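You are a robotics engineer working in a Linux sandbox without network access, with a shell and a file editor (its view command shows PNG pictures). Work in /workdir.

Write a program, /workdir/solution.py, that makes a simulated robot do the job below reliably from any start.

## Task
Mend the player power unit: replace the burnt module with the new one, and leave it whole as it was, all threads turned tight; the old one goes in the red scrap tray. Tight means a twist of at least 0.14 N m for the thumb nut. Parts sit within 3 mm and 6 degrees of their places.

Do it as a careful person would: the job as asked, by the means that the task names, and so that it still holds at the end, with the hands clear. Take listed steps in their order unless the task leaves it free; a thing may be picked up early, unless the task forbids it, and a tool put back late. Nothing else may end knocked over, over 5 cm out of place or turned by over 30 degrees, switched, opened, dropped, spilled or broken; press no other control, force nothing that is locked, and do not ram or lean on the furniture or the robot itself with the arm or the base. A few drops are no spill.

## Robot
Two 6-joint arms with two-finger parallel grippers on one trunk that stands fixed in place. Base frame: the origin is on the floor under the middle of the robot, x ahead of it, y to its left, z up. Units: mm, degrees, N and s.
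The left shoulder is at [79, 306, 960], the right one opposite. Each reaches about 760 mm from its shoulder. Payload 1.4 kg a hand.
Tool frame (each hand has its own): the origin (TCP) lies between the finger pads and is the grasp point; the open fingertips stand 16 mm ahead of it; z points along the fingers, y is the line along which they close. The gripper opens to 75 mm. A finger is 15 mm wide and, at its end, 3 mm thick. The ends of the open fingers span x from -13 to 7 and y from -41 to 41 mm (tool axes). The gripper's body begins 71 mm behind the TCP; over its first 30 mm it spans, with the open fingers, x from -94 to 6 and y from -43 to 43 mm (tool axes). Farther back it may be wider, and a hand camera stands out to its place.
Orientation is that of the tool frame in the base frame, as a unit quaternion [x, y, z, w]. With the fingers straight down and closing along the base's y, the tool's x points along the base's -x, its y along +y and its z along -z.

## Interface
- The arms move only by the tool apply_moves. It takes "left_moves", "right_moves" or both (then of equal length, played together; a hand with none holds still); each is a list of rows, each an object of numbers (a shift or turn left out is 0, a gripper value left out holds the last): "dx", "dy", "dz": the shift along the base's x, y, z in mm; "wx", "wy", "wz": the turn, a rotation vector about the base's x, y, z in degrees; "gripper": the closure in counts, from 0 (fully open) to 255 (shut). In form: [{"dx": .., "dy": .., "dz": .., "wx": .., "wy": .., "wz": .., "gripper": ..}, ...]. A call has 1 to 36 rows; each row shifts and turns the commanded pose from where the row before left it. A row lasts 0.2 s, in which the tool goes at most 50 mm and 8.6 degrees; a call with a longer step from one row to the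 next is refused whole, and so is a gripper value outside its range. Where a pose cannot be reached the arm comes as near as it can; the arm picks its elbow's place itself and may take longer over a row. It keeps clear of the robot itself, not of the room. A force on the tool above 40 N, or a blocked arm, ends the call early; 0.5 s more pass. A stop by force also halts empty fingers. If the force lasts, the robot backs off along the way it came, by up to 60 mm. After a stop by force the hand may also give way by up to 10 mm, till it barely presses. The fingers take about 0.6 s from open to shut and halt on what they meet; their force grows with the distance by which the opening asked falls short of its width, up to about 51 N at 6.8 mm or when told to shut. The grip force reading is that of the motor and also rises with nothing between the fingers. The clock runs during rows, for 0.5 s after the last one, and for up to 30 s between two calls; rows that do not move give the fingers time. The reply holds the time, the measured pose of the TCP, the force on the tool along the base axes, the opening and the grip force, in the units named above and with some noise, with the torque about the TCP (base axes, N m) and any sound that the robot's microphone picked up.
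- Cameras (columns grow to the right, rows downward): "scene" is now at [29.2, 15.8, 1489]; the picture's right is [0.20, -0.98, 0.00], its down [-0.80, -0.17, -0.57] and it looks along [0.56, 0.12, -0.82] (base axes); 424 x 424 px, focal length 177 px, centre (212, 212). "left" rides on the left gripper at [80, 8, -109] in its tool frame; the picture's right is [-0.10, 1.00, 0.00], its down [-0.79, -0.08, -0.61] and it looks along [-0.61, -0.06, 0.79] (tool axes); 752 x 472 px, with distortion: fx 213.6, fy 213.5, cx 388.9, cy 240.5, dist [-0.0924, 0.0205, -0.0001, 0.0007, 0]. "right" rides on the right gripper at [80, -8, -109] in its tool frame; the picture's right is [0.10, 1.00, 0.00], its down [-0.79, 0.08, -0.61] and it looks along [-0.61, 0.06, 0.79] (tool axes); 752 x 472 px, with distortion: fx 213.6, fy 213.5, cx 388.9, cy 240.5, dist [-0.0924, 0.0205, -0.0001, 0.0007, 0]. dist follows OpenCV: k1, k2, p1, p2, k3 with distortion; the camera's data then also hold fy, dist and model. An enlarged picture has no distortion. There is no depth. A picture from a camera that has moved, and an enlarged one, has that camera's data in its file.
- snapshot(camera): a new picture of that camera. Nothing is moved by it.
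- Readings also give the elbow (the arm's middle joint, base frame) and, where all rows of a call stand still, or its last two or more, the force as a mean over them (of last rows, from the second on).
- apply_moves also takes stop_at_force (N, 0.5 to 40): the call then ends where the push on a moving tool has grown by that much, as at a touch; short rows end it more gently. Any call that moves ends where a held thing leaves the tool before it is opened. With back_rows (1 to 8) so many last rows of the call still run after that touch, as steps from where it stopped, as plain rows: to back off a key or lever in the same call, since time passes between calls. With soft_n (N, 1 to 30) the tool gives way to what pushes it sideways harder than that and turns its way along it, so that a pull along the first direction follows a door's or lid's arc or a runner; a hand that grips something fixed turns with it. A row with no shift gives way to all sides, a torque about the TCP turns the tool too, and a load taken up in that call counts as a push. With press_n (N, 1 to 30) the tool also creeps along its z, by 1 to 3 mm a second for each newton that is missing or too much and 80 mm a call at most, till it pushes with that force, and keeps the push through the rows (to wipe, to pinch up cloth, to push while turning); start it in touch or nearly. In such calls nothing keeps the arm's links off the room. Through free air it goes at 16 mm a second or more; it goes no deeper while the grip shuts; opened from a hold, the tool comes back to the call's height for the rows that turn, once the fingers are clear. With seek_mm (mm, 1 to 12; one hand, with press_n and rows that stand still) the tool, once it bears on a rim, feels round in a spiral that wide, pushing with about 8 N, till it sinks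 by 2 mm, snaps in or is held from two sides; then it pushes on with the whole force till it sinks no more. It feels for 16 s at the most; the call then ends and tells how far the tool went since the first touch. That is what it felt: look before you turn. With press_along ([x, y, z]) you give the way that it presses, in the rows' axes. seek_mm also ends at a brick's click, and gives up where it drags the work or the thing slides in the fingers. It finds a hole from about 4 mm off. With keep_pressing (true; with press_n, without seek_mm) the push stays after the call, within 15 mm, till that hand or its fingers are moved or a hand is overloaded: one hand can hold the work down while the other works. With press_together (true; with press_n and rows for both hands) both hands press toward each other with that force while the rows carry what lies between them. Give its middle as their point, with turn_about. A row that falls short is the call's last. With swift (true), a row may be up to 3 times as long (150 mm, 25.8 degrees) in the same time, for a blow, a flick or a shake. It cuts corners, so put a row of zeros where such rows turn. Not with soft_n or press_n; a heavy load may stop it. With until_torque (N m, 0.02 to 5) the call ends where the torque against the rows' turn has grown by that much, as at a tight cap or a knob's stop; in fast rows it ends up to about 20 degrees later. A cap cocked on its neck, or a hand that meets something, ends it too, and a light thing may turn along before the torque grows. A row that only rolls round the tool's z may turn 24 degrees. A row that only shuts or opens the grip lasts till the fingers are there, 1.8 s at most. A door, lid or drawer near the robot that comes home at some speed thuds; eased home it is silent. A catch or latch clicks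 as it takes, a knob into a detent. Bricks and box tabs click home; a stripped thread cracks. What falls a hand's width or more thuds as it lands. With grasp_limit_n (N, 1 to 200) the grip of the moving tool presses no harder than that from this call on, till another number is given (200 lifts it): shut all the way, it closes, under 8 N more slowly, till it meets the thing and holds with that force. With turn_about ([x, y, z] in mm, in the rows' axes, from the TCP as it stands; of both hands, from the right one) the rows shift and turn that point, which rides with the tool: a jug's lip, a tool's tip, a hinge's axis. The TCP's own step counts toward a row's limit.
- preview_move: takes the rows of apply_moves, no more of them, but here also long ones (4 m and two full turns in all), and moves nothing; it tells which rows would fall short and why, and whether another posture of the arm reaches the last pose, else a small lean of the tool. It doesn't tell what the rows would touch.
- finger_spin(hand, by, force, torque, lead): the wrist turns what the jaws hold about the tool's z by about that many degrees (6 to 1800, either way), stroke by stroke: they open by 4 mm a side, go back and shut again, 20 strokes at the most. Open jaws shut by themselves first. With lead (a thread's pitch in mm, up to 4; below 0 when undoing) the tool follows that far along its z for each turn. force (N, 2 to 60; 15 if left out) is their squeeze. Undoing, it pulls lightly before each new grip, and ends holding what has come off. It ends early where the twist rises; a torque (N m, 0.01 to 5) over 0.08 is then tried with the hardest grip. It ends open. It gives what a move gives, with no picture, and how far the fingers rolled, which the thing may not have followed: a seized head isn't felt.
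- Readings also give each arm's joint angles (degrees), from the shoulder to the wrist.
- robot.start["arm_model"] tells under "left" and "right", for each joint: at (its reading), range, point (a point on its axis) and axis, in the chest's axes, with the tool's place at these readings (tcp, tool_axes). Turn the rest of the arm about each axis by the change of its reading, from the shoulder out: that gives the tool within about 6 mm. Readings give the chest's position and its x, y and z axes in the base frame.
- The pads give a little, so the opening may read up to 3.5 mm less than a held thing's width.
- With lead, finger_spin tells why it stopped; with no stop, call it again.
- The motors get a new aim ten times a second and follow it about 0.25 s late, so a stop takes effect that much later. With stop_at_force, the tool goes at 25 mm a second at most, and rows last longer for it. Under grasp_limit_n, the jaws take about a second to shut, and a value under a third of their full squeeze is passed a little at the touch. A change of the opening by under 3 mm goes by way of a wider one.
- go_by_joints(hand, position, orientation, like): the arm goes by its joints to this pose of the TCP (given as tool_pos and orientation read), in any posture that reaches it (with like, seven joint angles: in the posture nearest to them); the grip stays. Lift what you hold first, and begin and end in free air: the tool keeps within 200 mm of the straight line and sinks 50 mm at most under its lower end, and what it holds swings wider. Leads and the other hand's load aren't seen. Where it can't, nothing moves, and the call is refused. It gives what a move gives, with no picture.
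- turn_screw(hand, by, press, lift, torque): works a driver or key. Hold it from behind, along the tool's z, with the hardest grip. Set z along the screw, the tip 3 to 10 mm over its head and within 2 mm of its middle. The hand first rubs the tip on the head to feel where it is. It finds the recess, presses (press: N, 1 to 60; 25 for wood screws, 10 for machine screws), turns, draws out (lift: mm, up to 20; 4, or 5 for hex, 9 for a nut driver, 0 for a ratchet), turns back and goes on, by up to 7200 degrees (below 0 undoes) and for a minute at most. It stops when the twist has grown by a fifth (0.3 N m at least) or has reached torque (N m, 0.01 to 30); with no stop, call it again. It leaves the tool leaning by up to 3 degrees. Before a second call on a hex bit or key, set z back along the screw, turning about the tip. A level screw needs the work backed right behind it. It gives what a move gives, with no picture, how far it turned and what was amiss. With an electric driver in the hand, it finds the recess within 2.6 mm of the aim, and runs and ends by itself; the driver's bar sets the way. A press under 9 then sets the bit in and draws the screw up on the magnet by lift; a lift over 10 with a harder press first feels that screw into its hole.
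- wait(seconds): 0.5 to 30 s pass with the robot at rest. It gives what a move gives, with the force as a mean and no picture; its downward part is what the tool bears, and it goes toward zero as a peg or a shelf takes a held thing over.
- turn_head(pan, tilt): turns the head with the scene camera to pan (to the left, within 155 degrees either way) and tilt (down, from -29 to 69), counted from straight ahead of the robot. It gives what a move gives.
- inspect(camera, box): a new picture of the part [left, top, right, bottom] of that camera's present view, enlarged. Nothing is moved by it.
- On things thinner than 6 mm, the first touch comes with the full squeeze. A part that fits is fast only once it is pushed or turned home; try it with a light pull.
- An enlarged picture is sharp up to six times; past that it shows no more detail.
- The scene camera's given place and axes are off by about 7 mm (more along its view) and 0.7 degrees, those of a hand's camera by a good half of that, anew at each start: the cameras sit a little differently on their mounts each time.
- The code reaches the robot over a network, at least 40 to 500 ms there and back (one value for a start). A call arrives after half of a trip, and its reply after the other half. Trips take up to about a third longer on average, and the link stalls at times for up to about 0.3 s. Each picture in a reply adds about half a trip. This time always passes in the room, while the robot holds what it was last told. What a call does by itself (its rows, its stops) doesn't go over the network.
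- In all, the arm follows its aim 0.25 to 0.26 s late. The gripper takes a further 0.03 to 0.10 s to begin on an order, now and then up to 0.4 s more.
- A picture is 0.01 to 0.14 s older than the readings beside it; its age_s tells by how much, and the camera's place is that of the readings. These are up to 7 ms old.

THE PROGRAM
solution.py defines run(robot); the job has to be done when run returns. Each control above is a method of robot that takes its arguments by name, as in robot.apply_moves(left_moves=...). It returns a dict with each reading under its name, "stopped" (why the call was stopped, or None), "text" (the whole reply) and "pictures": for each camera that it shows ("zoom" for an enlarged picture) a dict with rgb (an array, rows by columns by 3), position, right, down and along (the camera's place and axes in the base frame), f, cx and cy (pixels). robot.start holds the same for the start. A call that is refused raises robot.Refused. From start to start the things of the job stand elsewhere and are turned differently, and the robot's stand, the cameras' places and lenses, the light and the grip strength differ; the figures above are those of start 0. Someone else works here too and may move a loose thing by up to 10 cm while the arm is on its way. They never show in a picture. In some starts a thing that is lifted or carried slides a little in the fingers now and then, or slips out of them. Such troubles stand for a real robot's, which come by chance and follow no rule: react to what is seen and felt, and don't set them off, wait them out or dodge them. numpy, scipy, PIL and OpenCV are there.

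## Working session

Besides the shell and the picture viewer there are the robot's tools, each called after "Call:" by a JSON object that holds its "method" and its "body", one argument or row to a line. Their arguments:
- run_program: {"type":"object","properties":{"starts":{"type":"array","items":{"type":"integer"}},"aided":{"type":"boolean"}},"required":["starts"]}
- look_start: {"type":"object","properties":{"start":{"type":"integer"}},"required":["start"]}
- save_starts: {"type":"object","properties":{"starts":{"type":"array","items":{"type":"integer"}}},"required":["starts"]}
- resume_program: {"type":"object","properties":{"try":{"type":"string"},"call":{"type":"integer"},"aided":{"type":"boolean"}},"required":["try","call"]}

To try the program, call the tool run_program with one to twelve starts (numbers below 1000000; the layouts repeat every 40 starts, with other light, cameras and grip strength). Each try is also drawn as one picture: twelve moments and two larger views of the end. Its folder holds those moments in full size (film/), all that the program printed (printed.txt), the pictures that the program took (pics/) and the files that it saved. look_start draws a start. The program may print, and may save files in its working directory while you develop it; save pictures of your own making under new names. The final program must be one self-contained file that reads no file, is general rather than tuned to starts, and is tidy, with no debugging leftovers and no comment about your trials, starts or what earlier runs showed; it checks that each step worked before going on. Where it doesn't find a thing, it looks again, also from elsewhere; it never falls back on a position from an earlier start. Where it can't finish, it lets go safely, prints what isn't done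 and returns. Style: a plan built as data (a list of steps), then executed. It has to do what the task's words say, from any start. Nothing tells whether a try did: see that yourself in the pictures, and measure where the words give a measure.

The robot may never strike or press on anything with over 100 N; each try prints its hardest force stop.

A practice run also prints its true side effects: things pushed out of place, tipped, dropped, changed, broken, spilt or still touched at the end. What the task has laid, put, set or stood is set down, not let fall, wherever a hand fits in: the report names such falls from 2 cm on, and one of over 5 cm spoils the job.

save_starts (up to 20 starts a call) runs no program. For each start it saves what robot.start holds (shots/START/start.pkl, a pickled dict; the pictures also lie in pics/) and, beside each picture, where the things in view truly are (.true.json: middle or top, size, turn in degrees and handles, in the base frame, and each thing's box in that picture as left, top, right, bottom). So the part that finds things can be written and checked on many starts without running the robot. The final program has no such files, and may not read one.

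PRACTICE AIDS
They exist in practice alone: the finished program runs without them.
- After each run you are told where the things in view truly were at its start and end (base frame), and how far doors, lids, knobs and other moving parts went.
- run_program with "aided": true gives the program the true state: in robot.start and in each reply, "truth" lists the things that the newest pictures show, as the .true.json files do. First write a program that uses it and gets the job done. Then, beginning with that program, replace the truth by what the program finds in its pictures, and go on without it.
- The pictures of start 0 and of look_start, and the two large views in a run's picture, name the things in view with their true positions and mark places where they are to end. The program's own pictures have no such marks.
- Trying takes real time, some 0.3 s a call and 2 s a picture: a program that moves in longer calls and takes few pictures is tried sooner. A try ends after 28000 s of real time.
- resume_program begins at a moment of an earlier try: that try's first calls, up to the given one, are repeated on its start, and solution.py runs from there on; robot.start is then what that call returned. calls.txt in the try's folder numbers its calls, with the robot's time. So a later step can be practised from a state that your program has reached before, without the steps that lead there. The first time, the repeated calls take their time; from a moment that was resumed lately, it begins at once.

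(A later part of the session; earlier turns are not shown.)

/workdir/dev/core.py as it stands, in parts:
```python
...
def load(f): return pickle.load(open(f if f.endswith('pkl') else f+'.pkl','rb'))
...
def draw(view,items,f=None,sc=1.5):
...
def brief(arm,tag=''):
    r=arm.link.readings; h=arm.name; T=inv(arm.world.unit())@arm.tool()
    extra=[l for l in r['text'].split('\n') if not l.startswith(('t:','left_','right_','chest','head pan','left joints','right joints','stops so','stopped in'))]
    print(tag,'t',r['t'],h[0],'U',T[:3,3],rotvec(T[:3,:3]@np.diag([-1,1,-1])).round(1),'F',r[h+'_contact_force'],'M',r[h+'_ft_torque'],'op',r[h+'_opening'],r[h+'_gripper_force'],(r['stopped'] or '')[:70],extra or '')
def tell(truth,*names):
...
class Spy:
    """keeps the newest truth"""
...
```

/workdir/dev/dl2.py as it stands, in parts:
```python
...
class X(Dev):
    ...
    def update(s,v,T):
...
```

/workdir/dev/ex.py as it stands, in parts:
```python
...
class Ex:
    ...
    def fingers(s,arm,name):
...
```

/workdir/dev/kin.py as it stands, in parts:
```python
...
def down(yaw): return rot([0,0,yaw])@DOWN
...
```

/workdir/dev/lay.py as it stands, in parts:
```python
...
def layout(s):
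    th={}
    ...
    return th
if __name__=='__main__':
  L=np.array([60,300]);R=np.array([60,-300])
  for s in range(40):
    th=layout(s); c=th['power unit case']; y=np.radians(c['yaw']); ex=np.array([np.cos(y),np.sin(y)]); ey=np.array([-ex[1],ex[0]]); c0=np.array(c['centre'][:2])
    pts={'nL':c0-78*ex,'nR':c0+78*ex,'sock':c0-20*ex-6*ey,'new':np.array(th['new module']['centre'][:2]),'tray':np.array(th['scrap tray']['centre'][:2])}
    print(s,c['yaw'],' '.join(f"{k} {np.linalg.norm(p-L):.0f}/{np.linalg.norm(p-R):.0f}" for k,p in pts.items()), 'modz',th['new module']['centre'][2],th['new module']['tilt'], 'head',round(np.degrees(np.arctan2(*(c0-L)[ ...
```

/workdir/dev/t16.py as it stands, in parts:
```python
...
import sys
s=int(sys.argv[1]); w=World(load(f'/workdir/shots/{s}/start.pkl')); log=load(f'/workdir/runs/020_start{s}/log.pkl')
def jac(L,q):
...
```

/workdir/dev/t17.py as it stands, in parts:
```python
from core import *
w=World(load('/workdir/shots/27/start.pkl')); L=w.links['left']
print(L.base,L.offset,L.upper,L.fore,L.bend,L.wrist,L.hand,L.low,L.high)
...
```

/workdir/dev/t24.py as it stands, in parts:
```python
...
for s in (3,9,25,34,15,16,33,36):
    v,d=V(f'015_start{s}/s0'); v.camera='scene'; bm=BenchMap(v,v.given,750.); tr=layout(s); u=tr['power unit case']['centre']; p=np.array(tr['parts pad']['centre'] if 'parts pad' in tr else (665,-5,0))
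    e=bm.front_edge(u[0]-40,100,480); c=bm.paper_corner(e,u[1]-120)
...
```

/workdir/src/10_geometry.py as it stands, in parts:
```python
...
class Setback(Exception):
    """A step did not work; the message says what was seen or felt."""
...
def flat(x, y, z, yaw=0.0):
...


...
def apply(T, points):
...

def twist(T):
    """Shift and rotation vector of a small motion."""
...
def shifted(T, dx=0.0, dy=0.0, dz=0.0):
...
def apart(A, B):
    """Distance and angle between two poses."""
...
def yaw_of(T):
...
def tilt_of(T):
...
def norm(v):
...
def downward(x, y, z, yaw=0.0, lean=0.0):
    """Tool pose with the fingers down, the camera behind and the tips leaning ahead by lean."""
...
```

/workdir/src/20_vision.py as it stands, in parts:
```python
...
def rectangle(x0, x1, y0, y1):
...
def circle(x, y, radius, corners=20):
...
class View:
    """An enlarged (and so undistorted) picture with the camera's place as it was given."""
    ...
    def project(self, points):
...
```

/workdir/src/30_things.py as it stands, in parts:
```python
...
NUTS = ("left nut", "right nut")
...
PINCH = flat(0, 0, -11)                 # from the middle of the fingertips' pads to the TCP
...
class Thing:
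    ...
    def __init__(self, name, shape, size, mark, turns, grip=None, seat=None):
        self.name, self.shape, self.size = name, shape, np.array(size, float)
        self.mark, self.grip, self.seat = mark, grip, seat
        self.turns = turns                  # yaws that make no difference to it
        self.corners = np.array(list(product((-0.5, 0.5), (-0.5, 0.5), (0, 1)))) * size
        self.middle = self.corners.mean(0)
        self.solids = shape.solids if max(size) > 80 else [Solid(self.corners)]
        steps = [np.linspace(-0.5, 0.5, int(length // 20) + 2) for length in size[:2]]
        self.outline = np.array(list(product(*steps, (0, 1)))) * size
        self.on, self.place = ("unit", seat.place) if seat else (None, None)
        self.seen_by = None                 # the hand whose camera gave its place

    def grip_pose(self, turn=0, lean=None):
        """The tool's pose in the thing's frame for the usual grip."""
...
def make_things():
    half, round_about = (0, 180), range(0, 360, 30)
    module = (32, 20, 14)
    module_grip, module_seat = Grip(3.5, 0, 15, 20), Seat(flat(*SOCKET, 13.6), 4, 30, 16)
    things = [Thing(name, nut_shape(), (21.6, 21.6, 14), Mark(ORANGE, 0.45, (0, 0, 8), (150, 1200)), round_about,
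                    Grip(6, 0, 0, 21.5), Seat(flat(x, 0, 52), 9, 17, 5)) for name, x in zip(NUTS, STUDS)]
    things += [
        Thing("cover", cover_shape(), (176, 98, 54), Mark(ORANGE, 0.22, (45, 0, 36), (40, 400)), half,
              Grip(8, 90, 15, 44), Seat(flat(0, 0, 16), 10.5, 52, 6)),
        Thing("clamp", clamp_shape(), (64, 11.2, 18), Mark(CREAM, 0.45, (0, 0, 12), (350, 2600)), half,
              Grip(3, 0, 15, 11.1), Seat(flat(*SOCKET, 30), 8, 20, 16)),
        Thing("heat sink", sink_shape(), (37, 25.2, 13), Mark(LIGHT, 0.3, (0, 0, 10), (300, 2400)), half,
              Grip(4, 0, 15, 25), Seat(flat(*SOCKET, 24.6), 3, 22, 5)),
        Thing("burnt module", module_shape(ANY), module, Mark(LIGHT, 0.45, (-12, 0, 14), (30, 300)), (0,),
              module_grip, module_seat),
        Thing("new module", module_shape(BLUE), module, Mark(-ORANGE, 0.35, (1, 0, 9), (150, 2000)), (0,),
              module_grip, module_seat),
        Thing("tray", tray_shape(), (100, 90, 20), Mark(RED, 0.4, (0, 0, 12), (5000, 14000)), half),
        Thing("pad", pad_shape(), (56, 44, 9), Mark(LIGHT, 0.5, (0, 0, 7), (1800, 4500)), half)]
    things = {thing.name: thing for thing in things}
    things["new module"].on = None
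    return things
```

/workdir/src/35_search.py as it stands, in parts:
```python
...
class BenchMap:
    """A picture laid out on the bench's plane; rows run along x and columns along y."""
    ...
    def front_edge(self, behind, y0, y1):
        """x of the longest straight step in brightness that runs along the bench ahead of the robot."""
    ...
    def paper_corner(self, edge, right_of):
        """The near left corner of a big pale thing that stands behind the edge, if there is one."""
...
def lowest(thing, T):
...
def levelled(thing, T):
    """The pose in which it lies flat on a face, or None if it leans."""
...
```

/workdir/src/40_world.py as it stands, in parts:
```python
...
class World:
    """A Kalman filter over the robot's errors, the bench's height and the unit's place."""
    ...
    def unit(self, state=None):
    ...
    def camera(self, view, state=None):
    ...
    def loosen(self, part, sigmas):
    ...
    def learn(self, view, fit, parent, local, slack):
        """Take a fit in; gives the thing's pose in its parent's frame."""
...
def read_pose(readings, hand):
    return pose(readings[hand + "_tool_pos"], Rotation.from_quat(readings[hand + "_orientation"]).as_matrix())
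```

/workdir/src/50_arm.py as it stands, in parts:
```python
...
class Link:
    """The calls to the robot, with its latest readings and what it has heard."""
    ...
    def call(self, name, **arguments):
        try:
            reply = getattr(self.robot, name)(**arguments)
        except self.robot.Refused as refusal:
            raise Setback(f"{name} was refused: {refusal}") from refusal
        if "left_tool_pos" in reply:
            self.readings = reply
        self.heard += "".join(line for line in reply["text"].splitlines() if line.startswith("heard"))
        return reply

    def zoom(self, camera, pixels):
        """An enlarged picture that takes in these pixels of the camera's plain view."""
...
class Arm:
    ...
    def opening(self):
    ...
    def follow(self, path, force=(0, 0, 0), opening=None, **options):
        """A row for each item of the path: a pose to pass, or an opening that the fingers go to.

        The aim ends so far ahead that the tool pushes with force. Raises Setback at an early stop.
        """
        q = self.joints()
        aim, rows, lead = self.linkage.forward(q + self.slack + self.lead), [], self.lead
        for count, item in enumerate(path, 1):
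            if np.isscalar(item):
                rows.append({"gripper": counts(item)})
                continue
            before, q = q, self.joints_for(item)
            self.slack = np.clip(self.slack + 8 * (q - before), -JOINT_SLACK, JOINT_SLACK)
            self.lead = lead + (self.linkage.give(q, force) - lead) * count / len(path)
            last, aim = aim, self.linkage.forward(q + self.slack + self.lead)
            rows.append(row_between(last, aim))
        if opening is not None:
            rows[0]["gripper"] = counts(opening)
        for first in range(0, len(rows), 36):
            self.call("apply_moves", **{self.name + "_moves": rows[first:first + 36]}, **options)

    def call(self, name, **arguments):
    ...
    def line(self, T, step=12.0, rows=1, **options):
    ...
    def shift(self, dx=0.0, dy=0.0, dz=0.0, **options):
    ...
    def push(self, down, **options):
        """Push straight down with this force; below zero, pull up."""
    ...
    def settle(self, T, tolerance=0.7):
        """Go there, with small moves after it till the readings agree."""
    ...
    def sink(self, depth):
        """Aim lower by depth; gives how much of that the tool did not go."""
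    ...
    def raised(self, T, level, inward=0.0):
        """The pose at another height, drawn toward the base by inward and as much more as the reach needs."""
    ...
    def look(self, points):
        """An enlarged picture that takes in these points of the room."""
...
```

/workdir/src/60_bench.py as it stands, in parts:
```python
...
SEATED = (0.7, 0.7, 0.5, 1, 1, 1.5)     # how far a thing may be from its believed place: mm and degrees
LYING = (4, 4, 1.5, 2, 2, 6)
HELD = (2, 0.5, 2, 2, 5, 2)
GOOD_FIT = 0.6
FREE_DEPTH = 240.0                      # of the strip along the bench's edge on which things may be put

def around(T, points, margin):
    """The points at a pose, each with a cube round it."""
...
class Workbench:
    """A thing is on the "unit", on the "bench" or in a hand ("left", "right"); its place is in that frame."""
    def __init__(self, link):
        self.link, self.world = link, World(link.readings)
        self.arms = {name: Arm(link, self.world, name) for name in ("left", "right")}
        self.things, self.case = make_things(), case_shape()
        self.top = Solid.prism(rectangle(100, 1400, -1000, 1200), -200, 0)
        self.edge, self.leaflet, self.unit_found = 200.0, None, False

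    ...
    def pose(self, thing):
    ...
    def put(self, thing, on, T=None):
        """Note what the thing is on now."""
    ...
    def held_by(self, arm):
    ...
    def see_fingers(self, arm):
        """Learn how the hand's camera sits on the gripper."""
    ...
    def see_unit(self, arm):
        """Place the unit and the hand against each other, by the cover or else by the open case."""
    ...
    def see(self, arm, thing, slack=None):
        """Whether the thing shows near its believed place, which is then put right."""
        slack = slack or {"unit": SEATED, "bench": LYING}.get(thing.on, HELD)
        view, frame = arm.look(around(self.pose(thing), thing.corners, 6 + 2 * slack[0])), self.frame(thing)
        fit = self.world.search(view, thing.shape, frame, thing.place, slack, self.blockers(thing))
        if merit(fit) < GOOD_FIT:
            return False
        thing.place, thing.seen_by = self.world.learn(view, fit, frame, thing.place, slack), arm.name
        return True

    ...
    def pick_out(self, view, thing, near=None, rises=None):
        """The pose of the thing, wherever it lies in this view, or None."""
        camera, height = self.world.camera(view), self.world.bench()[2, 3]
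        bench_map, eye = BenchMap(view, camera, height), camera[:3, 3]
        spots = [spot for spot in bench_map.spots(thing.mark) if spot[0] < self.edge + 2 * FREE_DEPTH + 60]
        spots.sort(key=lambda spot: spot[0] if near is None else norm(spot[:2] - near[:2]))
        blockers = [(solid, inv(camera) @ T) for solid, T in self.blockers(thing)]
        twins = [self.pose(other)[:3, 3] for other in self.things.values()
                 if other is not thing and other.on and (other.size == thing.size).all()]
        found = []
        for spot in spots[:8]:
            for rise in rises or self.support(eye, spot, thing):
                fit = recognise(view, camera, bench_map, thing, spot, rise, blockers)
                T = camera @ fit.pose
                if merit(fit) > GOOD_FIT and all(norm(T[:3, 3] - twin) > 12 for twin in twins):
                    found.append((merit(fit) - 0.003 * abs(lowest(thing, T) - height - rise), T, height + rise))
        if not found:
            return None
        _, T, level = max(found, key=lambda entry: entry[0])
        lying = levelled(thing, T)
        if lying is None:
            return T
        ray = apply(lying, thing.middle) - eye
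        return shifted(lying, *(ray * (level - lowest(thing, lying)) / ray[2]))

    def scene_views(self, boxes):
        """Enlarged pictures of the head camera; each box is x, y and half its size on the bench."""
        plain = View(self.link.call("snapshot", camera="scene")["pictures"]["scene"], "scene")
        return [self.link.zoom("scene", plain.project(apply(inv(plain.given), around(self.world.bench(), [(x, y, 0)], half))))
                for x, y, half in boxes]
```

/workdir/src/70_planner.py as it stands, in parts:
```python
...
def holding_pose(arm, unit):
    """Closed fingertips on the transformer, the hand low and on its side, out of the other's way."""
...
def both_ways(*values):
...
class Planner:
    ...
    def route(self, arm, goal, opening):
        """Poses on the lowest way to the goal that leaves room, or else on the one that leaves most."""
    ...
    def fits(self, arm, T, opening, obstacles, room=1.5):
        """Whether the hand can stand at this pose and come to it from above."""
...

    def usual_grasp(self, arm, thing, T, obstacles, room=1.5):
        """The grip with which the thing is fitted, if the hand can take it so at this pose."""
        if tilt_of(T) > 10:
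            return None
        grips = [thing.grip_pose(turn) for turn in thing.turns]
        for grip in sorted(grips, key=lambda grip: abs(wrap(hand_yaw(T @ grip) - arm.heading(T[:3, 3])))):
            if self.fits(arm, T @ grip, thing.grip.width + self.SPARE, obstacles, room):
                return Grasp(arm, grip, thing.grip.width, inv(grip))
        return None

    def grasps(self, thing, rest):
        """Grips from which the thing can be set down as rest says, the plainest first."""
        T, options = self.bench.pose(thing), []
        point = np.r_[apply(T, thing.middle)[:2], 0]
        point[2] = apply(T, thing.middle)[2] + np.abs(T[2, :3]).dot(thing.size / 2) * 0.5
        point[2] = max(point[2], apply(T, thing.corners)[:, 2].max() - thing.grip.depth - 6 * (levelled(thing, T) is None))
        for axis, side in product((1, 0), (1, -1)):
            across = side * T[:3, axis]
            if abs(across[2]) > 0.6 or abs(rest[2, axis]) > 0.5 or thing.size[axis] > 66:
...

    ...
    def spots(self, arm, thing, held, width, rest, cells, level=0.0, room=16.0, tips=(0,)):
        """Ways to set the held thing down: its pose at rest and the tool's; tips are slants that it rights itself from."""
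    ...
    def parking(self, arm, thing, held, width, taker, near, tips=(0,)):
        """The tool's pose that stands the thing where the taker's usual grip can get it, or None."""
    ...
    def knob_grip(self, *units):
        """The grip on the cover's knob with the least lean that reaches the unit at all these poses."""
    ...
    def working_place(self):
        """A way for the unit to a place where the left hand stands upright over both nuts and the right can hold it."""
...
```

```bash
cd /workdir; python3 - <<'E'
def sub(f,a,b,n=1):
    s=open(f).read(); assert a in s,(f,a); open(f,'w').write(s.replace(a,b,n))
f='src/70_planner.py'
s=open(f).read()
a=s.index('        point = np.r_[apply(T, thing.middle)[:2], 0]'); b=s.index('        for axis, side in product')
s=s[:a]+'        point = apply(T, thing.middle) + UP * (thing.size[np.abs(T[2, :3]).argmax()] / 2 - thing.grip.depth)\n'+s[b:]
s=s.replace('''    def usual_grasp(''','''    def viewpoint(self, arm, point):
        """A pose from which the hand's camera looks down on this point."""
        obstacles, heading = self.obstacles(arm), arm.heading(point)
        options = product(range(0, 200, 25), (0, 10, 20, 30), both_ways(30, 60), (110, 150, 200))
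        for back, lean, turn, height in sorted(options, key=lambda o: o[0] + 2 * o[1] + abs(o[2]) + o[3]):
            T = downward(*(point + rot(z=heading) @ (-back, 0, height)), heading + turn, lean)
            if self.fits(arm, T, 50, obstacles, self.ROOM):
                return T
        raise Setback(f"the {arm.name} hand cannot get a view of the place")

    def usual_grasp(''')
open(f,'w').write(s)
f='src/60_bench.py'
s=open(f).read()
a=s.index('    def scene_views')
s=s[:a]+'''    def scene_views(self):
        """Pictures of the head camera: closer ones of the bench's left and right, then one of all of it."""
        plain = View(self.link.call("snapshot", camera="scene")["pictures"]["scene"], "scene")
        to_camera = inv(plain.given) @ self.world.bench()
        return [self.link.zoom("scene", plain.project(apply(to_camera, np.c_[rectangle(280, 720, *span), np.zeros(4)])))
                for span in ((-20, 520), (-380, 160), (-480, 720))]

    def find_unit(self, views):
        """Place the closed unit by the head camera's pictures."""
        world, cover = self.world, self.things["cover"]
        for view in views:
            T = self.pick_out(view, cover, rises=[cover.seat.place[2, 3]])
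            if T is not None:
                world.state[World.UNIT] = *T[:2, 3], yaw_of(T) % 180 - 180
                world.loosen(World.UNIT, (10, 10, 4))
                fit = world.search(view, cover.shape, world.unit, cover.seat.place, SEATED)
                world.learn(view, fit, world.unit, cover.seat.place, SEATED)
                self.unit_found = True
                return
        raise Setback("the power unit is not in sight")

    def find_fixtures(self, view):
        """The bench's edge and the leaflet."""
        x, y, z = self.world.unit()[:3, 3]
        bench_map = BenchMap(view, self.world.camera(view), z)
        self.edge = bench_map.front_edge(x - 40, y - 100, y + 250)
        corner = bench_map.paper_corner(self.edge, y - 120)
        self.leaflet = None if corner is None else flat(*corner, 0)

    def find(self, thing, views, near=None):
        """Whether one of these pictures shows the thing; it is then taken to lie there."""
        for view in views:
            T = self.pick_out(view, thing, near)
            if T is not None:
                self.put(thing, "bench", T)
                thing.seen_by = view.camera
                return True
        return False
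'''
s=s.replace('''spots = [spot for spot in bench_map.spots(thing.mark) if spot[0] < self.edge + 2 * FREE_DEPTH + 60]''','''spots = [spot for spot in bench_map.spots(thing.mark) if spot[0] < FARTHEST]''')
s=s.replace('''FREE_DEPTH =''','''FARTHEST = 760.0                        # nothing beyond this x can be reached
FREE_DEPTH =''')
s=s.replace('''        slack = slack or {"unit": SEATED, "bench": LYING}.get(thing.on, HELD)
''','''        slack = slack or {"unit": SEATED, "bench": LYING if thing.seen_by == arm.name else REPORTED}.get(thing.on, HELD)
''').replace('HELD = (','REPORTED = (8, 8, 4, 3, 3, 6)            # as another camera saw it\nHELD = (')
s=s.replace('# the hand whose','# the camera')
open(f,'w').write(s)
sub('src/30_things.py','# the hand whose camera gave its place','# the camera that gave its place')
E
cat > src/80_hands.py <<'E'


# ---------------------------------------------------------------- handling things

REST = {"left": downward(240, 430, 985, 35, 10), "right": downward(200, -350, 985, -12, 10)}
SQUEEZE = 7.0                           # the fingers are told to shut this much tighter than a thing is wide


class Hands:
    """Looking for things, taking them and setting them down."""

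    def __init__(self, robot):
        self.link = Link(robot)
        self.bench = Workbench(self.link)
        self.planner, self.world, self.things = Planner(self.bench), self.bench.world, self.bench.things
        self.left, self.right = self.bench.arms.values()
        self.holding = False            # the right hand holds the unit down

    def travel(self, arm, goal, opening=None):
        way = self.planner.route(arm, goal, arm.opening() if opening is None else opening)
        arm.follow(way, opening=opening, swift=True)

    def stand_back(self, arm):
        if arm is self.right and self.holding:
            self.holding = False
            arm.push(0)
            arm.shift(dz=50)
        if apart(arm.tool(), REST[arm.name])[0] > 30:
            self.travel(arm, REST[arm.name])

    def other(self, arm):
        return self.right if arm is self.left else self.left

    def look_from_above(self, arm, point):
        """A wide picture of the bench round a point."""
        if abs(point[1]) < 200 or arm is self.right:
            self.stand_back(self.other(arm))
        self.travel(arm, self.planner.viewpoint(arm, point), None if self.bench.held_by(arm) else 50)
        return arm.look(apply(pose(point), np.c_[circle(0, 0, 140), np.zeros(20)]))

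    def nearer(self, point):
        return min(self.left, self.right, key=lambda arm: norm(point[:2] - arm.linkage.base[:2]))

    def search(self, thing, arm=None):
        """Find a loose thing from close by: where it last was, where the head camera sees it, then all along the bench."""
        bench = self.bench
        last = bench.pose(thing)[:3, 3] if thing.on else thing.last_known

        def shows_at(point):
            viewer = arm or self.nearer(point)
            point = np.r_[point[:2], self.world.bench()[2, 3]]
            if not bench.find(thing, [self.look_from_above(viewer, point)], point):
                return False
            if apart(bench.pose(thing), pose(point))[0] > 70:
                self.look_from_above(viewer, bench.pose(thing)[:3, 3])
            view = viewer.look(around(bench.pose(thing), thing.corners, 30))
            return bench.find(thing, [view], bench.pose(thing)[:3, 3]) and bench.see(viewer, thing)

        if last is not None and shows_at(last):
            return
        for each in (self.right, self.left):
            self.stand_back(each)
        if bench.find(thing, bench.scene_views(), last) and shows_at(bench.pose(thing)[:3, 3]):
            return
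        arm = None
        if not any(shows_at(np.array([bench.edge + depth, y, 0])) for depth in (190, 90) for y in range(-200, 560, 150)):
            raise Setback(f"the {thing.name} is not to be found")

    def lose(self, thing, why):
        thing.last_known, thing.on = self.bench.pose(thing)[:3, 3], None
        raise Setback(f"the {thing.name} {why}")

    def close_in(self, arm, thing, grip, width):
        """Bring the open fingers round a thing, looking on the way down."""
        bench = self.bench

        def aim(height):
            return shifted(bench.pose(thing) @ grip, dz=height)
        planned = aim(0)
        self.travel(arm, aim(Planner.HOVER), min(width + Planner.SPARE, 75))
        for height in (12, 1.5, 0):
            if thing.on == "unit":
                bench.see_unit(arm)
            elif not bench.see(arm, thing) and height > 10:
                self.lose(thing, "does not show where it lay")
            if np.greater(apart(planned, aim(0)), (18, 14)).any():
                raise Setback(f"the {thing.name} is not where it was taken to be")
            arm.settle(aim(height), 1.0 if height > 10 else 0.7)

    def shut_on(self, arm, thing, width):
        if not width - 4.5 < arm.grip(width - SQUEEZE) < width + 2.5:
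            raise Setback(f"the fingers closed to {arm.opening():.1f} mm on the {thing.name}, which is {width:.0f} wide")

    def check_held(self, arm, thing):
        """Look at the thing in the fingers."""
        if not (self.bench.see(arm, thing) or self.bench.see(arm, thing, np.multiply(HELD, 3))):
            raise Setback(f"the {thing.name} does not show in the fingers")

    def pick(self, thing, grasp):
        arm, grip, width, held = grasp
        self.close_in(arm, thing, grip, width)
        self.shut_on(arm, thing, width)
        thing.on, thing.place, thing.width = arm.name, held, width
        arm.shift(dz=16)
        self.check_held(arm, thing)

    def set_down(self, arm, thing, tool):
        """Lower the held thing till it is borne, let go, and look that it stands."""
        self.travel(arm, shifted(tool, dz=18))
        before = thing.place
        self.check_held(arm, thing)
        if np.greater(apart(before, thing.place), (6, 10)).any():
            raise Setback(f"the {thing.name} has moved in the fingers")
        lying = levelled(thing, tool @ thing.place)
        if lying is not None:
            tool = shifted(lying @ inv(thing.place), dz=lowest(thing, tool @ before) - lowest(thing, lying))
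        arm.line(shifted(tool, dz=5))
        borne = next((short for short in (arm.sink(7) for _ in range(5)) if short > 3), None)
        if borne is None:
            raise Setback(f"nothing bears the {thing.name}")
        arm.shift(dz=borne - 2)
        self.let_go(arm, thing, "bench")

    def let_go(self, arm, thing, on):
        self.bench.put(thing, on)
        arm.grip(min(thing.width + Planner.SPARE, 75))
        arm.shift(dz=Planner.HOVER + 4)

    def park(self, arm, thing, taker, near):
        """Stand the held thing on a free spot from which the taker can pick it up."""
        tool = self.planner.parking(arm, thing, thing.place, thing.width, taker, near)
        if tool is None:
            raise Setback(f"there is no free spot for the {thing.name}")
        self.set_down(arm, thing, tool)
        if not self.bench.see(arm, thing):
            self.lose(thing, "does not stand as it was set down")

    def hold_unit(self):
        """The right hand's closed fingertips hold the open unit down by its transformer."""
        arm = self.right
        if self.holding:
            return

        def aim(height):
            return shifted(holding_pose(arm, self.world.unit()), dz=height)
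        self.travel(arm, arm.raised(aim(0), aim(95)[2, 3], 40), 40)
        self.bench.see_fingers(arm)
        self.bench.see_unit(arm)
        self.travel(arm, aim(40), 1)
        self.bench.see_unit(arm)
        arm.settle(aim(6), 1.2)
        self.holding = True
        if not any(arm.sink(6) > 2.5 for _ in range(3)):
            raise Setback("the right hand does not meet the transformer")
        arm.push(4)
E
cat > src/85_job.py <<'E'


# ---------------------------------------------------------------- the steps of the job

STROKE = 200.0                          # degrees that the wrist turns a nut at a time
PITCH = 0.8


class Job(Hands):
    """Each step reads the state that it finds, so that it can be begun again after a setback."""

    def __init__(self, robot):
        super().__init__(robot)
        self.home = None                # where the unit stood

    def survey(self):
        bench = self.bench
        for arm in (self.right, self.left):
            self.stand_back(arm)
        self.link.call("turn_head", pan=12, tilt=55)
        views = bench.scene_views()
        bench.find_unit(views)
        bench.find_fixtures(views[-1])
        self.travel(self.left, self.planner.viewpoint(self.left, apply(self.world.unit(), (0, 0, 30))), 50)
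        bench.see_fingers(self.left)
        bench.see_unit(self.left)
        bench.find_fixtures(views[-1])
        for name in ("tray", "pad", "new module"):
            bench.find(self.things[name], [views[1], views[0], views[2]])

    def slide_unit(self, way):
        """Slide the closed unit by the cover's knob, bearing part of its weight."""
        arm, cover, world = self.left, self.things["cover"], self.world
        self.close_in(arm, cover, self.planner.knob_grip(world.unit(), way[-1]), cover.grip.width)
        self.shut_on(arm, cover, cover.grip.width)
        hold = inv(world.unit()) @ arm.tool()
        try:
            arm.push(-2.5)
            for T in way:
                arm.line(T @ hold, step=10, force=(0, 0, 2.5))
            arm.push(0)
        finally:
            T = arm.tool() @ inv(hold)
            world.state[World.UNIT] = *T[:2, 3], yaw_of(T)
            world.loosen(World.UNIT, (3, 3, 2))
        arm.grip(cover.grip.width + Planner.SPARE)
        arm.shift(dz=Planner.HOVER)
        self.bench.see_unit(arm)
        if np.greater(apart(world.unit(), way[-1]), (15, 8)).any():
            raise Setback("the power unit has not come along")

    def draw_near(self):
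        if self.home is None:
            self.home = self.world.unit()
        self.slide_unit(self.planner.working_place())

    def nut_pose(self, nut, turn):
        """The tool upright round the nut, turned by that much from the middle of the wrist's range."""
        x, y, z = self.bench.pose(nut)[:3, 3]
        return flat(x, y, z, self.left.heading((x, y)) + turn) @ nut.grip_pose()

    def see_nut(self, nut):
        """How high the nut stands over its seat."""
        self.world.loosen(World.UNIT, (1.5, 1.5, 1))
        self.bench.see_unit(self.left)
        if not self.bench.see(self.left, nut, (0.5, 0.5, 2, 1, 1, 0.1)):
            raise Setback(f"the {nut.name} does not show on its stud")
        return nut.place[2, 3] - nut.seat.place[2, 3]

    def turn_nut(self, nut, strokes):
        """Strokes of the wrist; counted below zero they screw the nut on."""
        way = np.sign(strokes)
        for _ in range(abs(strokes)):
            self.left.settle(self.nut_pose(nut, -way * STROKE / 2), 1.5)
            arc = [self.nut_pose(nut, way * turn) for turn in np.linspace(-STROKE / 2, STROKE / 2, 10)]
            self.left.follow([nut.grip.width - 2.5, *arc[1:], arc[-1], nut.grip.width + 10, *arc[-2::-1]], swift=True)
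            nut.place = shifted(nut.place, dz=way * PITCH * STROKE / 360)

    def unscrew(self, name):
        nut, arm = self.things[name], self.left
        if nut.on == "unit":
            self.close_in(arm, nut, inv(self.bench.pose(nut)) @ self.nut_pose(nut, -STROKE / 2), nut.grip.width)
            self.see_nut(nut)
            for strokes in (3, 3, 3, 2, 1, 1):
                self.turn_nut(nut, strokes)
                self.see_nut(nut)
            arm.settle(self.nut_pose(nut, -STROKE / 2), 1)
            self.draw_off(nut, nut.grip.width)
        self.lay_aside(nut)

    def draw_off(self, thing, width):
        """Pull the thing straight up off the unit, no harder than it takes."""
        arm = self.left
        self.shut_on(arm, thing, width)
        held, start = inv(arm.tool()) @ self.bench.pose(thing), arm.tool()
        for pull in (2.5, 4.5, 6, 7.5, 9):
            arm.push(-pull)
            if arm.tool()[2, 3] - start[2, 3] > 3:
                break
        else:
            raise Setback(f"the {thing.name} does not come off")
        thing.on, thing.place, thing.width = arm.name, held, width
        arm.line(shifted(start, dz=thing.seat.lift + 4), step=6)
        self.check_held(arm, thing)
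        self.world.loosen(World.UNIT, (1, 1, 1))

    def lay_aside(self, thing):
        if thing.on == "left":
            x, y = self.world.unit()[:2, 3]
            near = {"cover": (x + 20, y + 330), "clamp": (x + 70, y + 160), "heat sink": (x + 70, y + 210)}
            self.park(self.left, thing, self.left, near.get(thing.name, (x - 10, y + 160)))

    def free(self, thing):
        """Take a part that sits on the unit into the left hand."""
        inside = thing.name != "cover"
        if inside and not self.holding:
            self.stand_back(self.left)
            self.hold_unit()
        self.close_in(self.left, thing, thing.grip_pose(lean=25 if inside else None), thing.grip.width)
        self.draw_off(thing, thing.grip.width)

    def take_off(self, name):
        thing = self.things[name]
        if thing.on == "unit":
            self.free(thing)
        self.lay_aside(thing)
E
cat > src/90_run.py <<'E'


# ---------------------------------------------------------------- the plan

PLAN = [
    ("survey",),
    ("draw_near",),
    ("unscrew", "left nut"),
    ("unscrew", "right nut"),
    ("take_off", "cover"),
    ("take_off", "clamp"),
    ("take_off", "heat sink"),
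]
E
sed -i 's/        self.seen_by = None .*/&\n        self.last_known = None              # where it was when it was lost\n        self.width = None                   # across the fingers that hold it/' src/30_things.py
cat > dev/harness.py <<'E'
"""runs the plan with logging, state dumps per step and resume"""
from core import *
import core, traceback, sys
LOG=open('log.txt','a',buffering=1)
def log(*a): print(*a,file=LOG)
def plain(v):
    if isinstance(v,(list,tuple)): return all(plain(x) for x in v)
    if isinstance(v,(dict,set)): return all(plain(x) for x in (v.values() if isinstance(v,dict) else v))
    return v is None or isinstance(v,(np.ndarray,np.generic,float,int,str,bool))
def objects(job):
    o=dict(job=job,bench=job.bench,world=job.world,left=job.left,right=job.right); o.update(job.things); return o
STATIC={'size','mark','grip','seat','turns','corners','middle','outline','name','mounts'}
def dump(job,f,**more): pickle.dump(dict(objs={n:{k:v for k,v in o.__dict__.items() if k not in STATIC and plain(v)} for n,o in objects(job).items()},**more),open(f,'wb'))
class Dev:
    def __init__(s,robot,resume=None):
        s.r=Spy(robot); first=robot.start; s.step=0; s.n=0
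        if first['t']>0:
            d=load(resume); s.r.start=load(d['start']); s.startfile=d['start']
        else:
            s.startfile=os.getcwd()+'/start.pkl'; pickle.dump(first,open(s.startfile,'wb'))
        s.job=job=Job(s.r)
        if first['t']>0:
            job.link.readings=first; s.step=d['step']; s.r.calls=d['calls']
            for n,o in objects(job).items(): o.__dict__.update(d['objs'].get(n,{}))
        s.patch()
    def t(s): return '%5.1f #%d'%(s.job.link.readings['t'],s.r.calls)
    def patch(s):
        job=s.job; w=job.world; b=job.bench; search,learn,call=w.search,w.learn,job.link.call
        names={id(t.shape):t.name for t in job.things.values()}; names[id(b.case)]='case'
        def search2(view,shape,parent,local,slack,blockers=()):
            t0=time.time(); f=search(view,shape,parent,local,slack,blockers); s.n+=1; nm=names.get(id(shape),'fingers')
            E=inv(w.camera(view))@parent(w.state)@local; d=twist(inv(E)@f.pose); tag='v%03d_%s'%(s.n,nm.replace(' ',''))
            log(s.t(),tag,view.camera[0],'sc %.2f n %d'%(f.score,f.count),'d',d[:3].round(1),d[3:].round(1),'%.1fs'%(time.time()-t0))
            back=inv(w.camera(view)); cv2.imwrite(tag+'.jpg',draw(view,[(shape,f.pose,[(x,back@T) for x,T in blockers])],sc=1))
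            pickle.dump(dict(png=cv2.imencode('.png',view.rgb)[1],f=view.focal,c=view.centre,given=view.given,camera=view.camera,C=w.camera(view),E=E,fit=tuple(f),U=w.unit(),blockers=[(x,back@T) for x,T in blockers],truth=s.r.truth),open(tag+'.pkl','wb'))
            return f
        w.search=search2
        po=b.pick_out
        def po2(view,thing,near=None,rises=None):
            t0=time.time(); T=po(view,thing,near,rises); s.n+=1; tag='v%03d_find_%s'%(s.n,thing.name.replace(' ',''))
            log(s.t(),tag,view.camera[0],None if T is None else (apply(T,thing.middle).round(0),'yaw %.0f tilt %.0f'%(yaw_of(T),tilt_of(T))),'%.1fs'%(time.time()-t0))
            cv2.imwrite(tag+'.jpg',draw(view,[] if T is None else [(thing.shape,inv(w.camera(view))@T)],sc=1))
            pickle.dump(dict(png=cv2.imencode('.png',view.rgb)[1],f=view.focal,c=view.centre,given=view.given,camera=view.camera,C=w.camera(view),U=w.unit(),truth=s.r.truth),open(tag+'.pkl','wb'))
            return T
        b.pick_out=po2
        def call2(name,**k):
            r=call(name,**k)
            if name in('apply_moves','finger_spin','wait'):
                arm=job.right if 'right_moves' in k or k.get('hand')=='right' else job.left; h=arm.name; T=inv(w.unit())@arm.tool()
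                fr=sys._getframe(1); st=[]
                while fr and len(st)<9:
                    if fr.f_code.co_name not in('call','follow','line','<genexpr>','call2') and 'src' in fr.f_code.co_filename: st.append(fr.f_code.co_name)
                    fr=fr.f_back
                extra=[l for l in r['text'].split('\n') if not l.startswith(('t:','left_','right_','chest','head pan','left joints','right joints','stops so','stopped in'))]
                log(s.t(),h[0],'<'.join(st[:2]),'U',(T@inv(PINCH))[:3,3].round(1),'F',r[h+'_contact_force'],'op',r[h+'_opening'],(r['stopped'] or ''),extra or '')
            return r
        job.link.call=call2
    def save(s,tag=None):
        dump(s.job,'state%s.pkl'%(s.step if tag is None else tag),step=s.step,calls=s.r.calls,start=s.startfile)
    def go(s,upto=99,tries=1):
        job=s.job
        while s.step<min(upto,len(PLAN)):
            step=PLAN[s.step]; s.save(); log('=====',s.step,step,s.t()); t0=time.time()
            try:
                if tries>1: ok=carry_out(job,step)
                else: getattr(job,step[0])(*step[1:]); ok=True
            except Exception as e:
                ok=False; log(traceback.format_exc()); print('step',s.step,step,s.t(),repr(e)[:200])
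            if not ok: s.save('_fail'); return False
            s.step+=1
        s.save(); log('===== end',s.step,s.t()); print('reached step',s.step,s.t()); return True
E
cat > dev/plan40.py <<'E'
"""offline check of the planner on the true layouts"""
from core import *
from lay import layout
import sys
class Fake:
    Refused=Exception
    def __init__(s,st): s.start=st
def setup(s):
    st=load(f'/workdir/shots/{s}/start.pkl'); job=Job(Fake(st)); b=job.bench; tr=layout(s); c=tr['power unit case']
    job.world.state[World.UNIT]=*c['centre'][:2],c['yaw']; b.unit_found=True
    p=np.array(tr['parts pad']['centre'][:2] if 'parts pad' in tr else (665,-55)); p0=np.array([round((p[0]-15)/50)*50+15,round((p[1]+5)/50)*50-5])
    b.edge=p0[0]-225; b.leaflet=flat(p0[0]-183,p0[1]-108,0)
    for n,k in (('tray','scrap tray'),('pad','parts pad'),('new module','new module')):
        if k in tr:
            t=tr[k]; th=job.things[n]; R=rot(z=t['yaw'])@rot(x=t['tilt'] if t['tilt']>45 else 0,y=t['tilt'] if t['tilt']<45 else 0); b.put(th,'bench',pose(np.array(t['centre'])-R@th.middle,R))
    for a in (job.left,job.right): place(a,REST[a.name])
    return job
def place(a,T):
    r=a.link.readings=dict(a.link.readings); r[a.name+'_tool_pos']=T[:3,3]; r[a.name+'_orientation']=Rotation.from_matrix(T[:3,:3]).as_quat()
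def setunit(job,T): job.world.state[World.UNIT]=*T[:2,3],yaw_of(T)
if __name__=='__main__':
  for s in map(int,sys.argv[1:] or range(40)):
    job=setup(s); P=job.planner; L=job.left; t0=time.time(); U0=job.world.unit(); out=[]
    try:
        way=P.working_place(); U=way[-1]; setunit(job,U); out.append('%s -> %s %.0f'%(U0[:2,3].round(0),U[:2,3].round(0),yaw_of(U))); x,y=U[:2,3]
        near = {"cover": (x + 20, y + 330), "clamp": (x + 70, y + 160), "heat sink": (x + 70, y + 210)}
        for n in NUTS+('cover','clamp','heat sink'):
            t=job.things[n]; t.on='left'; t.place=inv(t.grip_pose(lean=25 if n in('clamp','heat sink') else None))
            tool=P.parking(L,t,t.place,t.grip.width,L,near.get(n,(x-10,y+160)))
            if tool is None: out.append('NONE'); t.on=None; continue
            job.bench.put(t,'bench',tool@t.place); out.append(str(t.place[:2,3].round(0).astype(int)))
    except Setback as e: out.append(str(e))
    print(s,int(job.bench.edge),*out,'%.1fs'%(time.time()-t0))
E
cd dev; python3 plan40.py 0 1 2 9 14 16 18 19 24 27 31 33 34 35 36 39
```

```text
0 390 [528. 250.] -> [455. 225.] -95 NONE NONE [474 549] [528 387] NONE 11.6s
1 240 [401. 130.] -> [401. 225.] -95 NONE NONE [414 563] [468 383] NONE 41.8s
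2 290 [440. -10.] -> [440. 225.] -95 NONE NONE [464 557] [518 377] NONE 39.2s
9 340 [492.  25.] -> [440. 225.] -95 NONE NONE [460 557] [514 377] NONE 25.6s
14 240 [389. 142.] -> [389. 225.] -95 NONE NONE [414 563] [450 383] NONE 34.4s
16 390 [518.  32.] -> [455. 225.] -95 NONE NONE [474 553] [528 391] NONE 13.0s
18 340 [461. 189.] -> [440. 225.] -95 NONE NONE [460 563] [514 383] NONE 21.8s
19 390 [552. 275.] -> [455. 225.] -95 NONE NONE [474 563] [528 383] NONE 12.8s
24 340 [458. 148.] -> [440. 225.] -95 NONE NONE [460 549] [514 387] NONE 23.4s
27 290 [451. 294.] -> [440. 285.] -95 NONE NONE [464 617] [518 437] NONE 29.3s
31 240 [372.  48.] -> [372. 225.] -95 NONE NONE [396 553] [450 391] NONE 39.8s
33 390 [530.  52.] -> [455. 225.] -95 NONE NONE [474 553] [528 391] NONE 12.5s
34 440 [521.  98.] -> [505. 225.] -95 NONE NONE [524 545] [578 383] NONE 5.1s
35 290 [427. 232.] -> [427. 240.] -95 NONE NONE [446 563] [500 401] NONE 25.3s
36 440 [521. 217.] -> [505. 225.] -95 NONE NONE [524 545] [578 383] NONE 4.4s
39 290 [405. 164.] -> [405. 225.] -95 NONE NONE [428 563] [482 383] NONE 30.0s
```

```bash
cd /workdir; sed -i 's/rectangle(100, 1400, -1000, 1200), -200, 0)/rectangle(100, 1400, -1000, 1200), -200, -1)/' src/60_bench.py; sed -i 's/Grip(4, 0, 15, 25)/Grip(3, 0, 15, 25)/' src/30_things.py
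cat > solution.py <<'E'
import sys; sys.path.insert(0,'/workdir/dev')
from harness import *
def run(robot):
    Dev(robot).go()
E
cd dev; python3 plan40.py | cut -c1-130
```

```text
0 390 [528. 250.] -> [455. 225.] -95 [438 387] [474 405] [474 549] [528 387] [564 441] 0.1s
1 240 [401. 130.] -> [401. 225.] -95 [396 383] [378 419] [414 563] [468 383] [450 437] 0.1s
2 290 [440. -10.] -> [440. 225.] -95 [428 377] [410 413] [464 557] [518 377] [500 431] 0.1s
3 390 [471.  64.] -> [455. 225.] -95 [438 387] [474 405] [474 549] [528 387] [564 441] 0.1s
4 340 [479. 111.] -> [440. 225.] -95 [424 387] [460 405] [460 549] [514 387] [532 441] 0.1s
5 240 [395. 135.] -> [395. 225.] -95 [378 383] [414 401] [414 563] [468 383] [450 437] 0.1s
6 340 [486. 116.] -> [440. 225.] -95 [424 387] [460 405] [460 549] [514 387] [532 441] 0.1s
7 390 [486.  68.] -> [455. 225.] -95 [438 387] [474 405] [474 549] [528 387] [564 441] 0.1s
8 340 [476. 143.] -> [440. 225.] -95 [424 383] [460 401] [460 563] [514 383] [514 437] 0.1s
9 340 [492.  25.] -> [440. 225.] -95 [424 377] [460 395] [460 557] [514 377] [514 431] 0.1s
10 290 [415.  98.] -> [415. 225.] -95 [410 387] [374 369] [428 549] [482 387] [500 441] 0.1s
11 290 [454.  -6.] -> [440. 225.] -95 [428 391] [446 355] [464 553] [518 391] [482 427] 0.2s
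12 340 [473.  96.] -> [440. 225.] -95 [424 377] [460 395] [460 557] [514 377] [514 431] 0.1s
13 390 [537. 145.] -> [455. 225.] -95 [438 383] [474 401] [474 563] [528 383] [528 437] 0.1s
14 240 [389. 142.] -> [389. 225.] -95 [378 383] [414 401] [414 563] [468 383] [450 437] 0.1s
15 290 [485. 339.] -> [440. 305.] -95 [428 473] [446 437] [464 635] [518 473] [482 509] 0.3s
16 390 [518.  32.] -> [455. 225.] -95 [438 391] [456 355] [474 553] [528 391] [510 427] 0.1s
17 340 [437.  72.] -> [437. 225.] -95 [424 391] [442 355] [460 553] [514 391] [532 445] 0.1s
18 340 [461. 189.] -> [440. 225.] -95 [424 383] [460 401] [460 563] [514 383] [514 437] 0.1s
19 390 [552. 275.] -> [455. 225.] -95 [438 383] [474 401] [474 563] [528 383] [528 437] 0.1s
20 340 [488. 102.] -> [440. 225.] -95 [424 391] [442 355] [460 553] [514 391] [532 445] 0.1s
21 340 [487. 196.] -> [440. 225.] -95 [424 383] [460 401] [460 563] [514 383] [514 437] 0.1s
22 340 [476.  56.] -> [440. 225.] -95 [424 391] [442 355] [460 553] [514 391] [532 445] 0.1s
23 340 [474. 182.] -> [440. 225.] -95 [424 383] [460 401] [460 563] [514 383] [514 437] 0.1s
24 340 [458. 148.] -> [440. 225.] -95 [424 387] [460 405] [460 549] [514 387] [532 441] 0.1s
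25 290 [414.  43.] -> [414. 225.] -95 [410 377] [392 413] [428 557] [482 377] [482 431] 0.1s
26 340 [476.  95.] -> [440. 225.] -95 [424 391] [442 355] [460 553] [514 391] [532 445] 0.1s
27 290 [451. 294.] -> [440. 285.] -95 [428 437] [410 473] [464 617] [518 437] [482 491] 0.2s
28 290 [429. 250.] -> [429. 225.] -95 [428 387] [392 369] [446 549] [500 387] [518 441] 0.1s
29 290 [436. 122.] -> [436. 225.] -95 [428 387] [392 369] [464 549] [500 387] [482 423] 0.1s
30 340 [495.  26.] -> [440. 225.] -95 [424 377] [460 395] [460 557] [514 377] [514 431] 0.1s
31 240 [372.  48.] -> [372. 225.] -95 [360 391] [378 355] [396 553] [450 391] [468 445] 0.1s
32 290 [416. 130.] -> [416. 225.] -95 [410 387] [374 369] [428 549] [482 387] [500 441] 0.1s
33 390 [530.  52.] -> [455. 225.] -95 [438 391] [456 355] [474 553] [528 391] [510 427] 0.1s
34 440 [521.  98.] -> [505. 225.] -95 [488 383] [506 347] [524 545] [578 383] [560 419] 0.1s
35 290 [427. 232.] -> [427. 240.] -95 [410 401] [446 419] [446 563] [500 401] [518 455] 0.1s
36 440 [521. 217.] -> [505. 225.] -95 [488 383] [506 347] [524 545] [578 383] [560 419] 0.1s
37 390 [485. 203.] -> [455. 225.] -95 [438 391] [456 355] [474 553] [528 391] [510 427] 0.1s
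38 290 [436. 130.] -> [436. 225.] -95 [428 383] [410 419] [464 563] [500 383] [500 437] 0.1s
39 290 [405. 164.] -> [405. 225.] -95 [392 383] [428 401] [428 563] [482 383] [482 437] 0.1s
```

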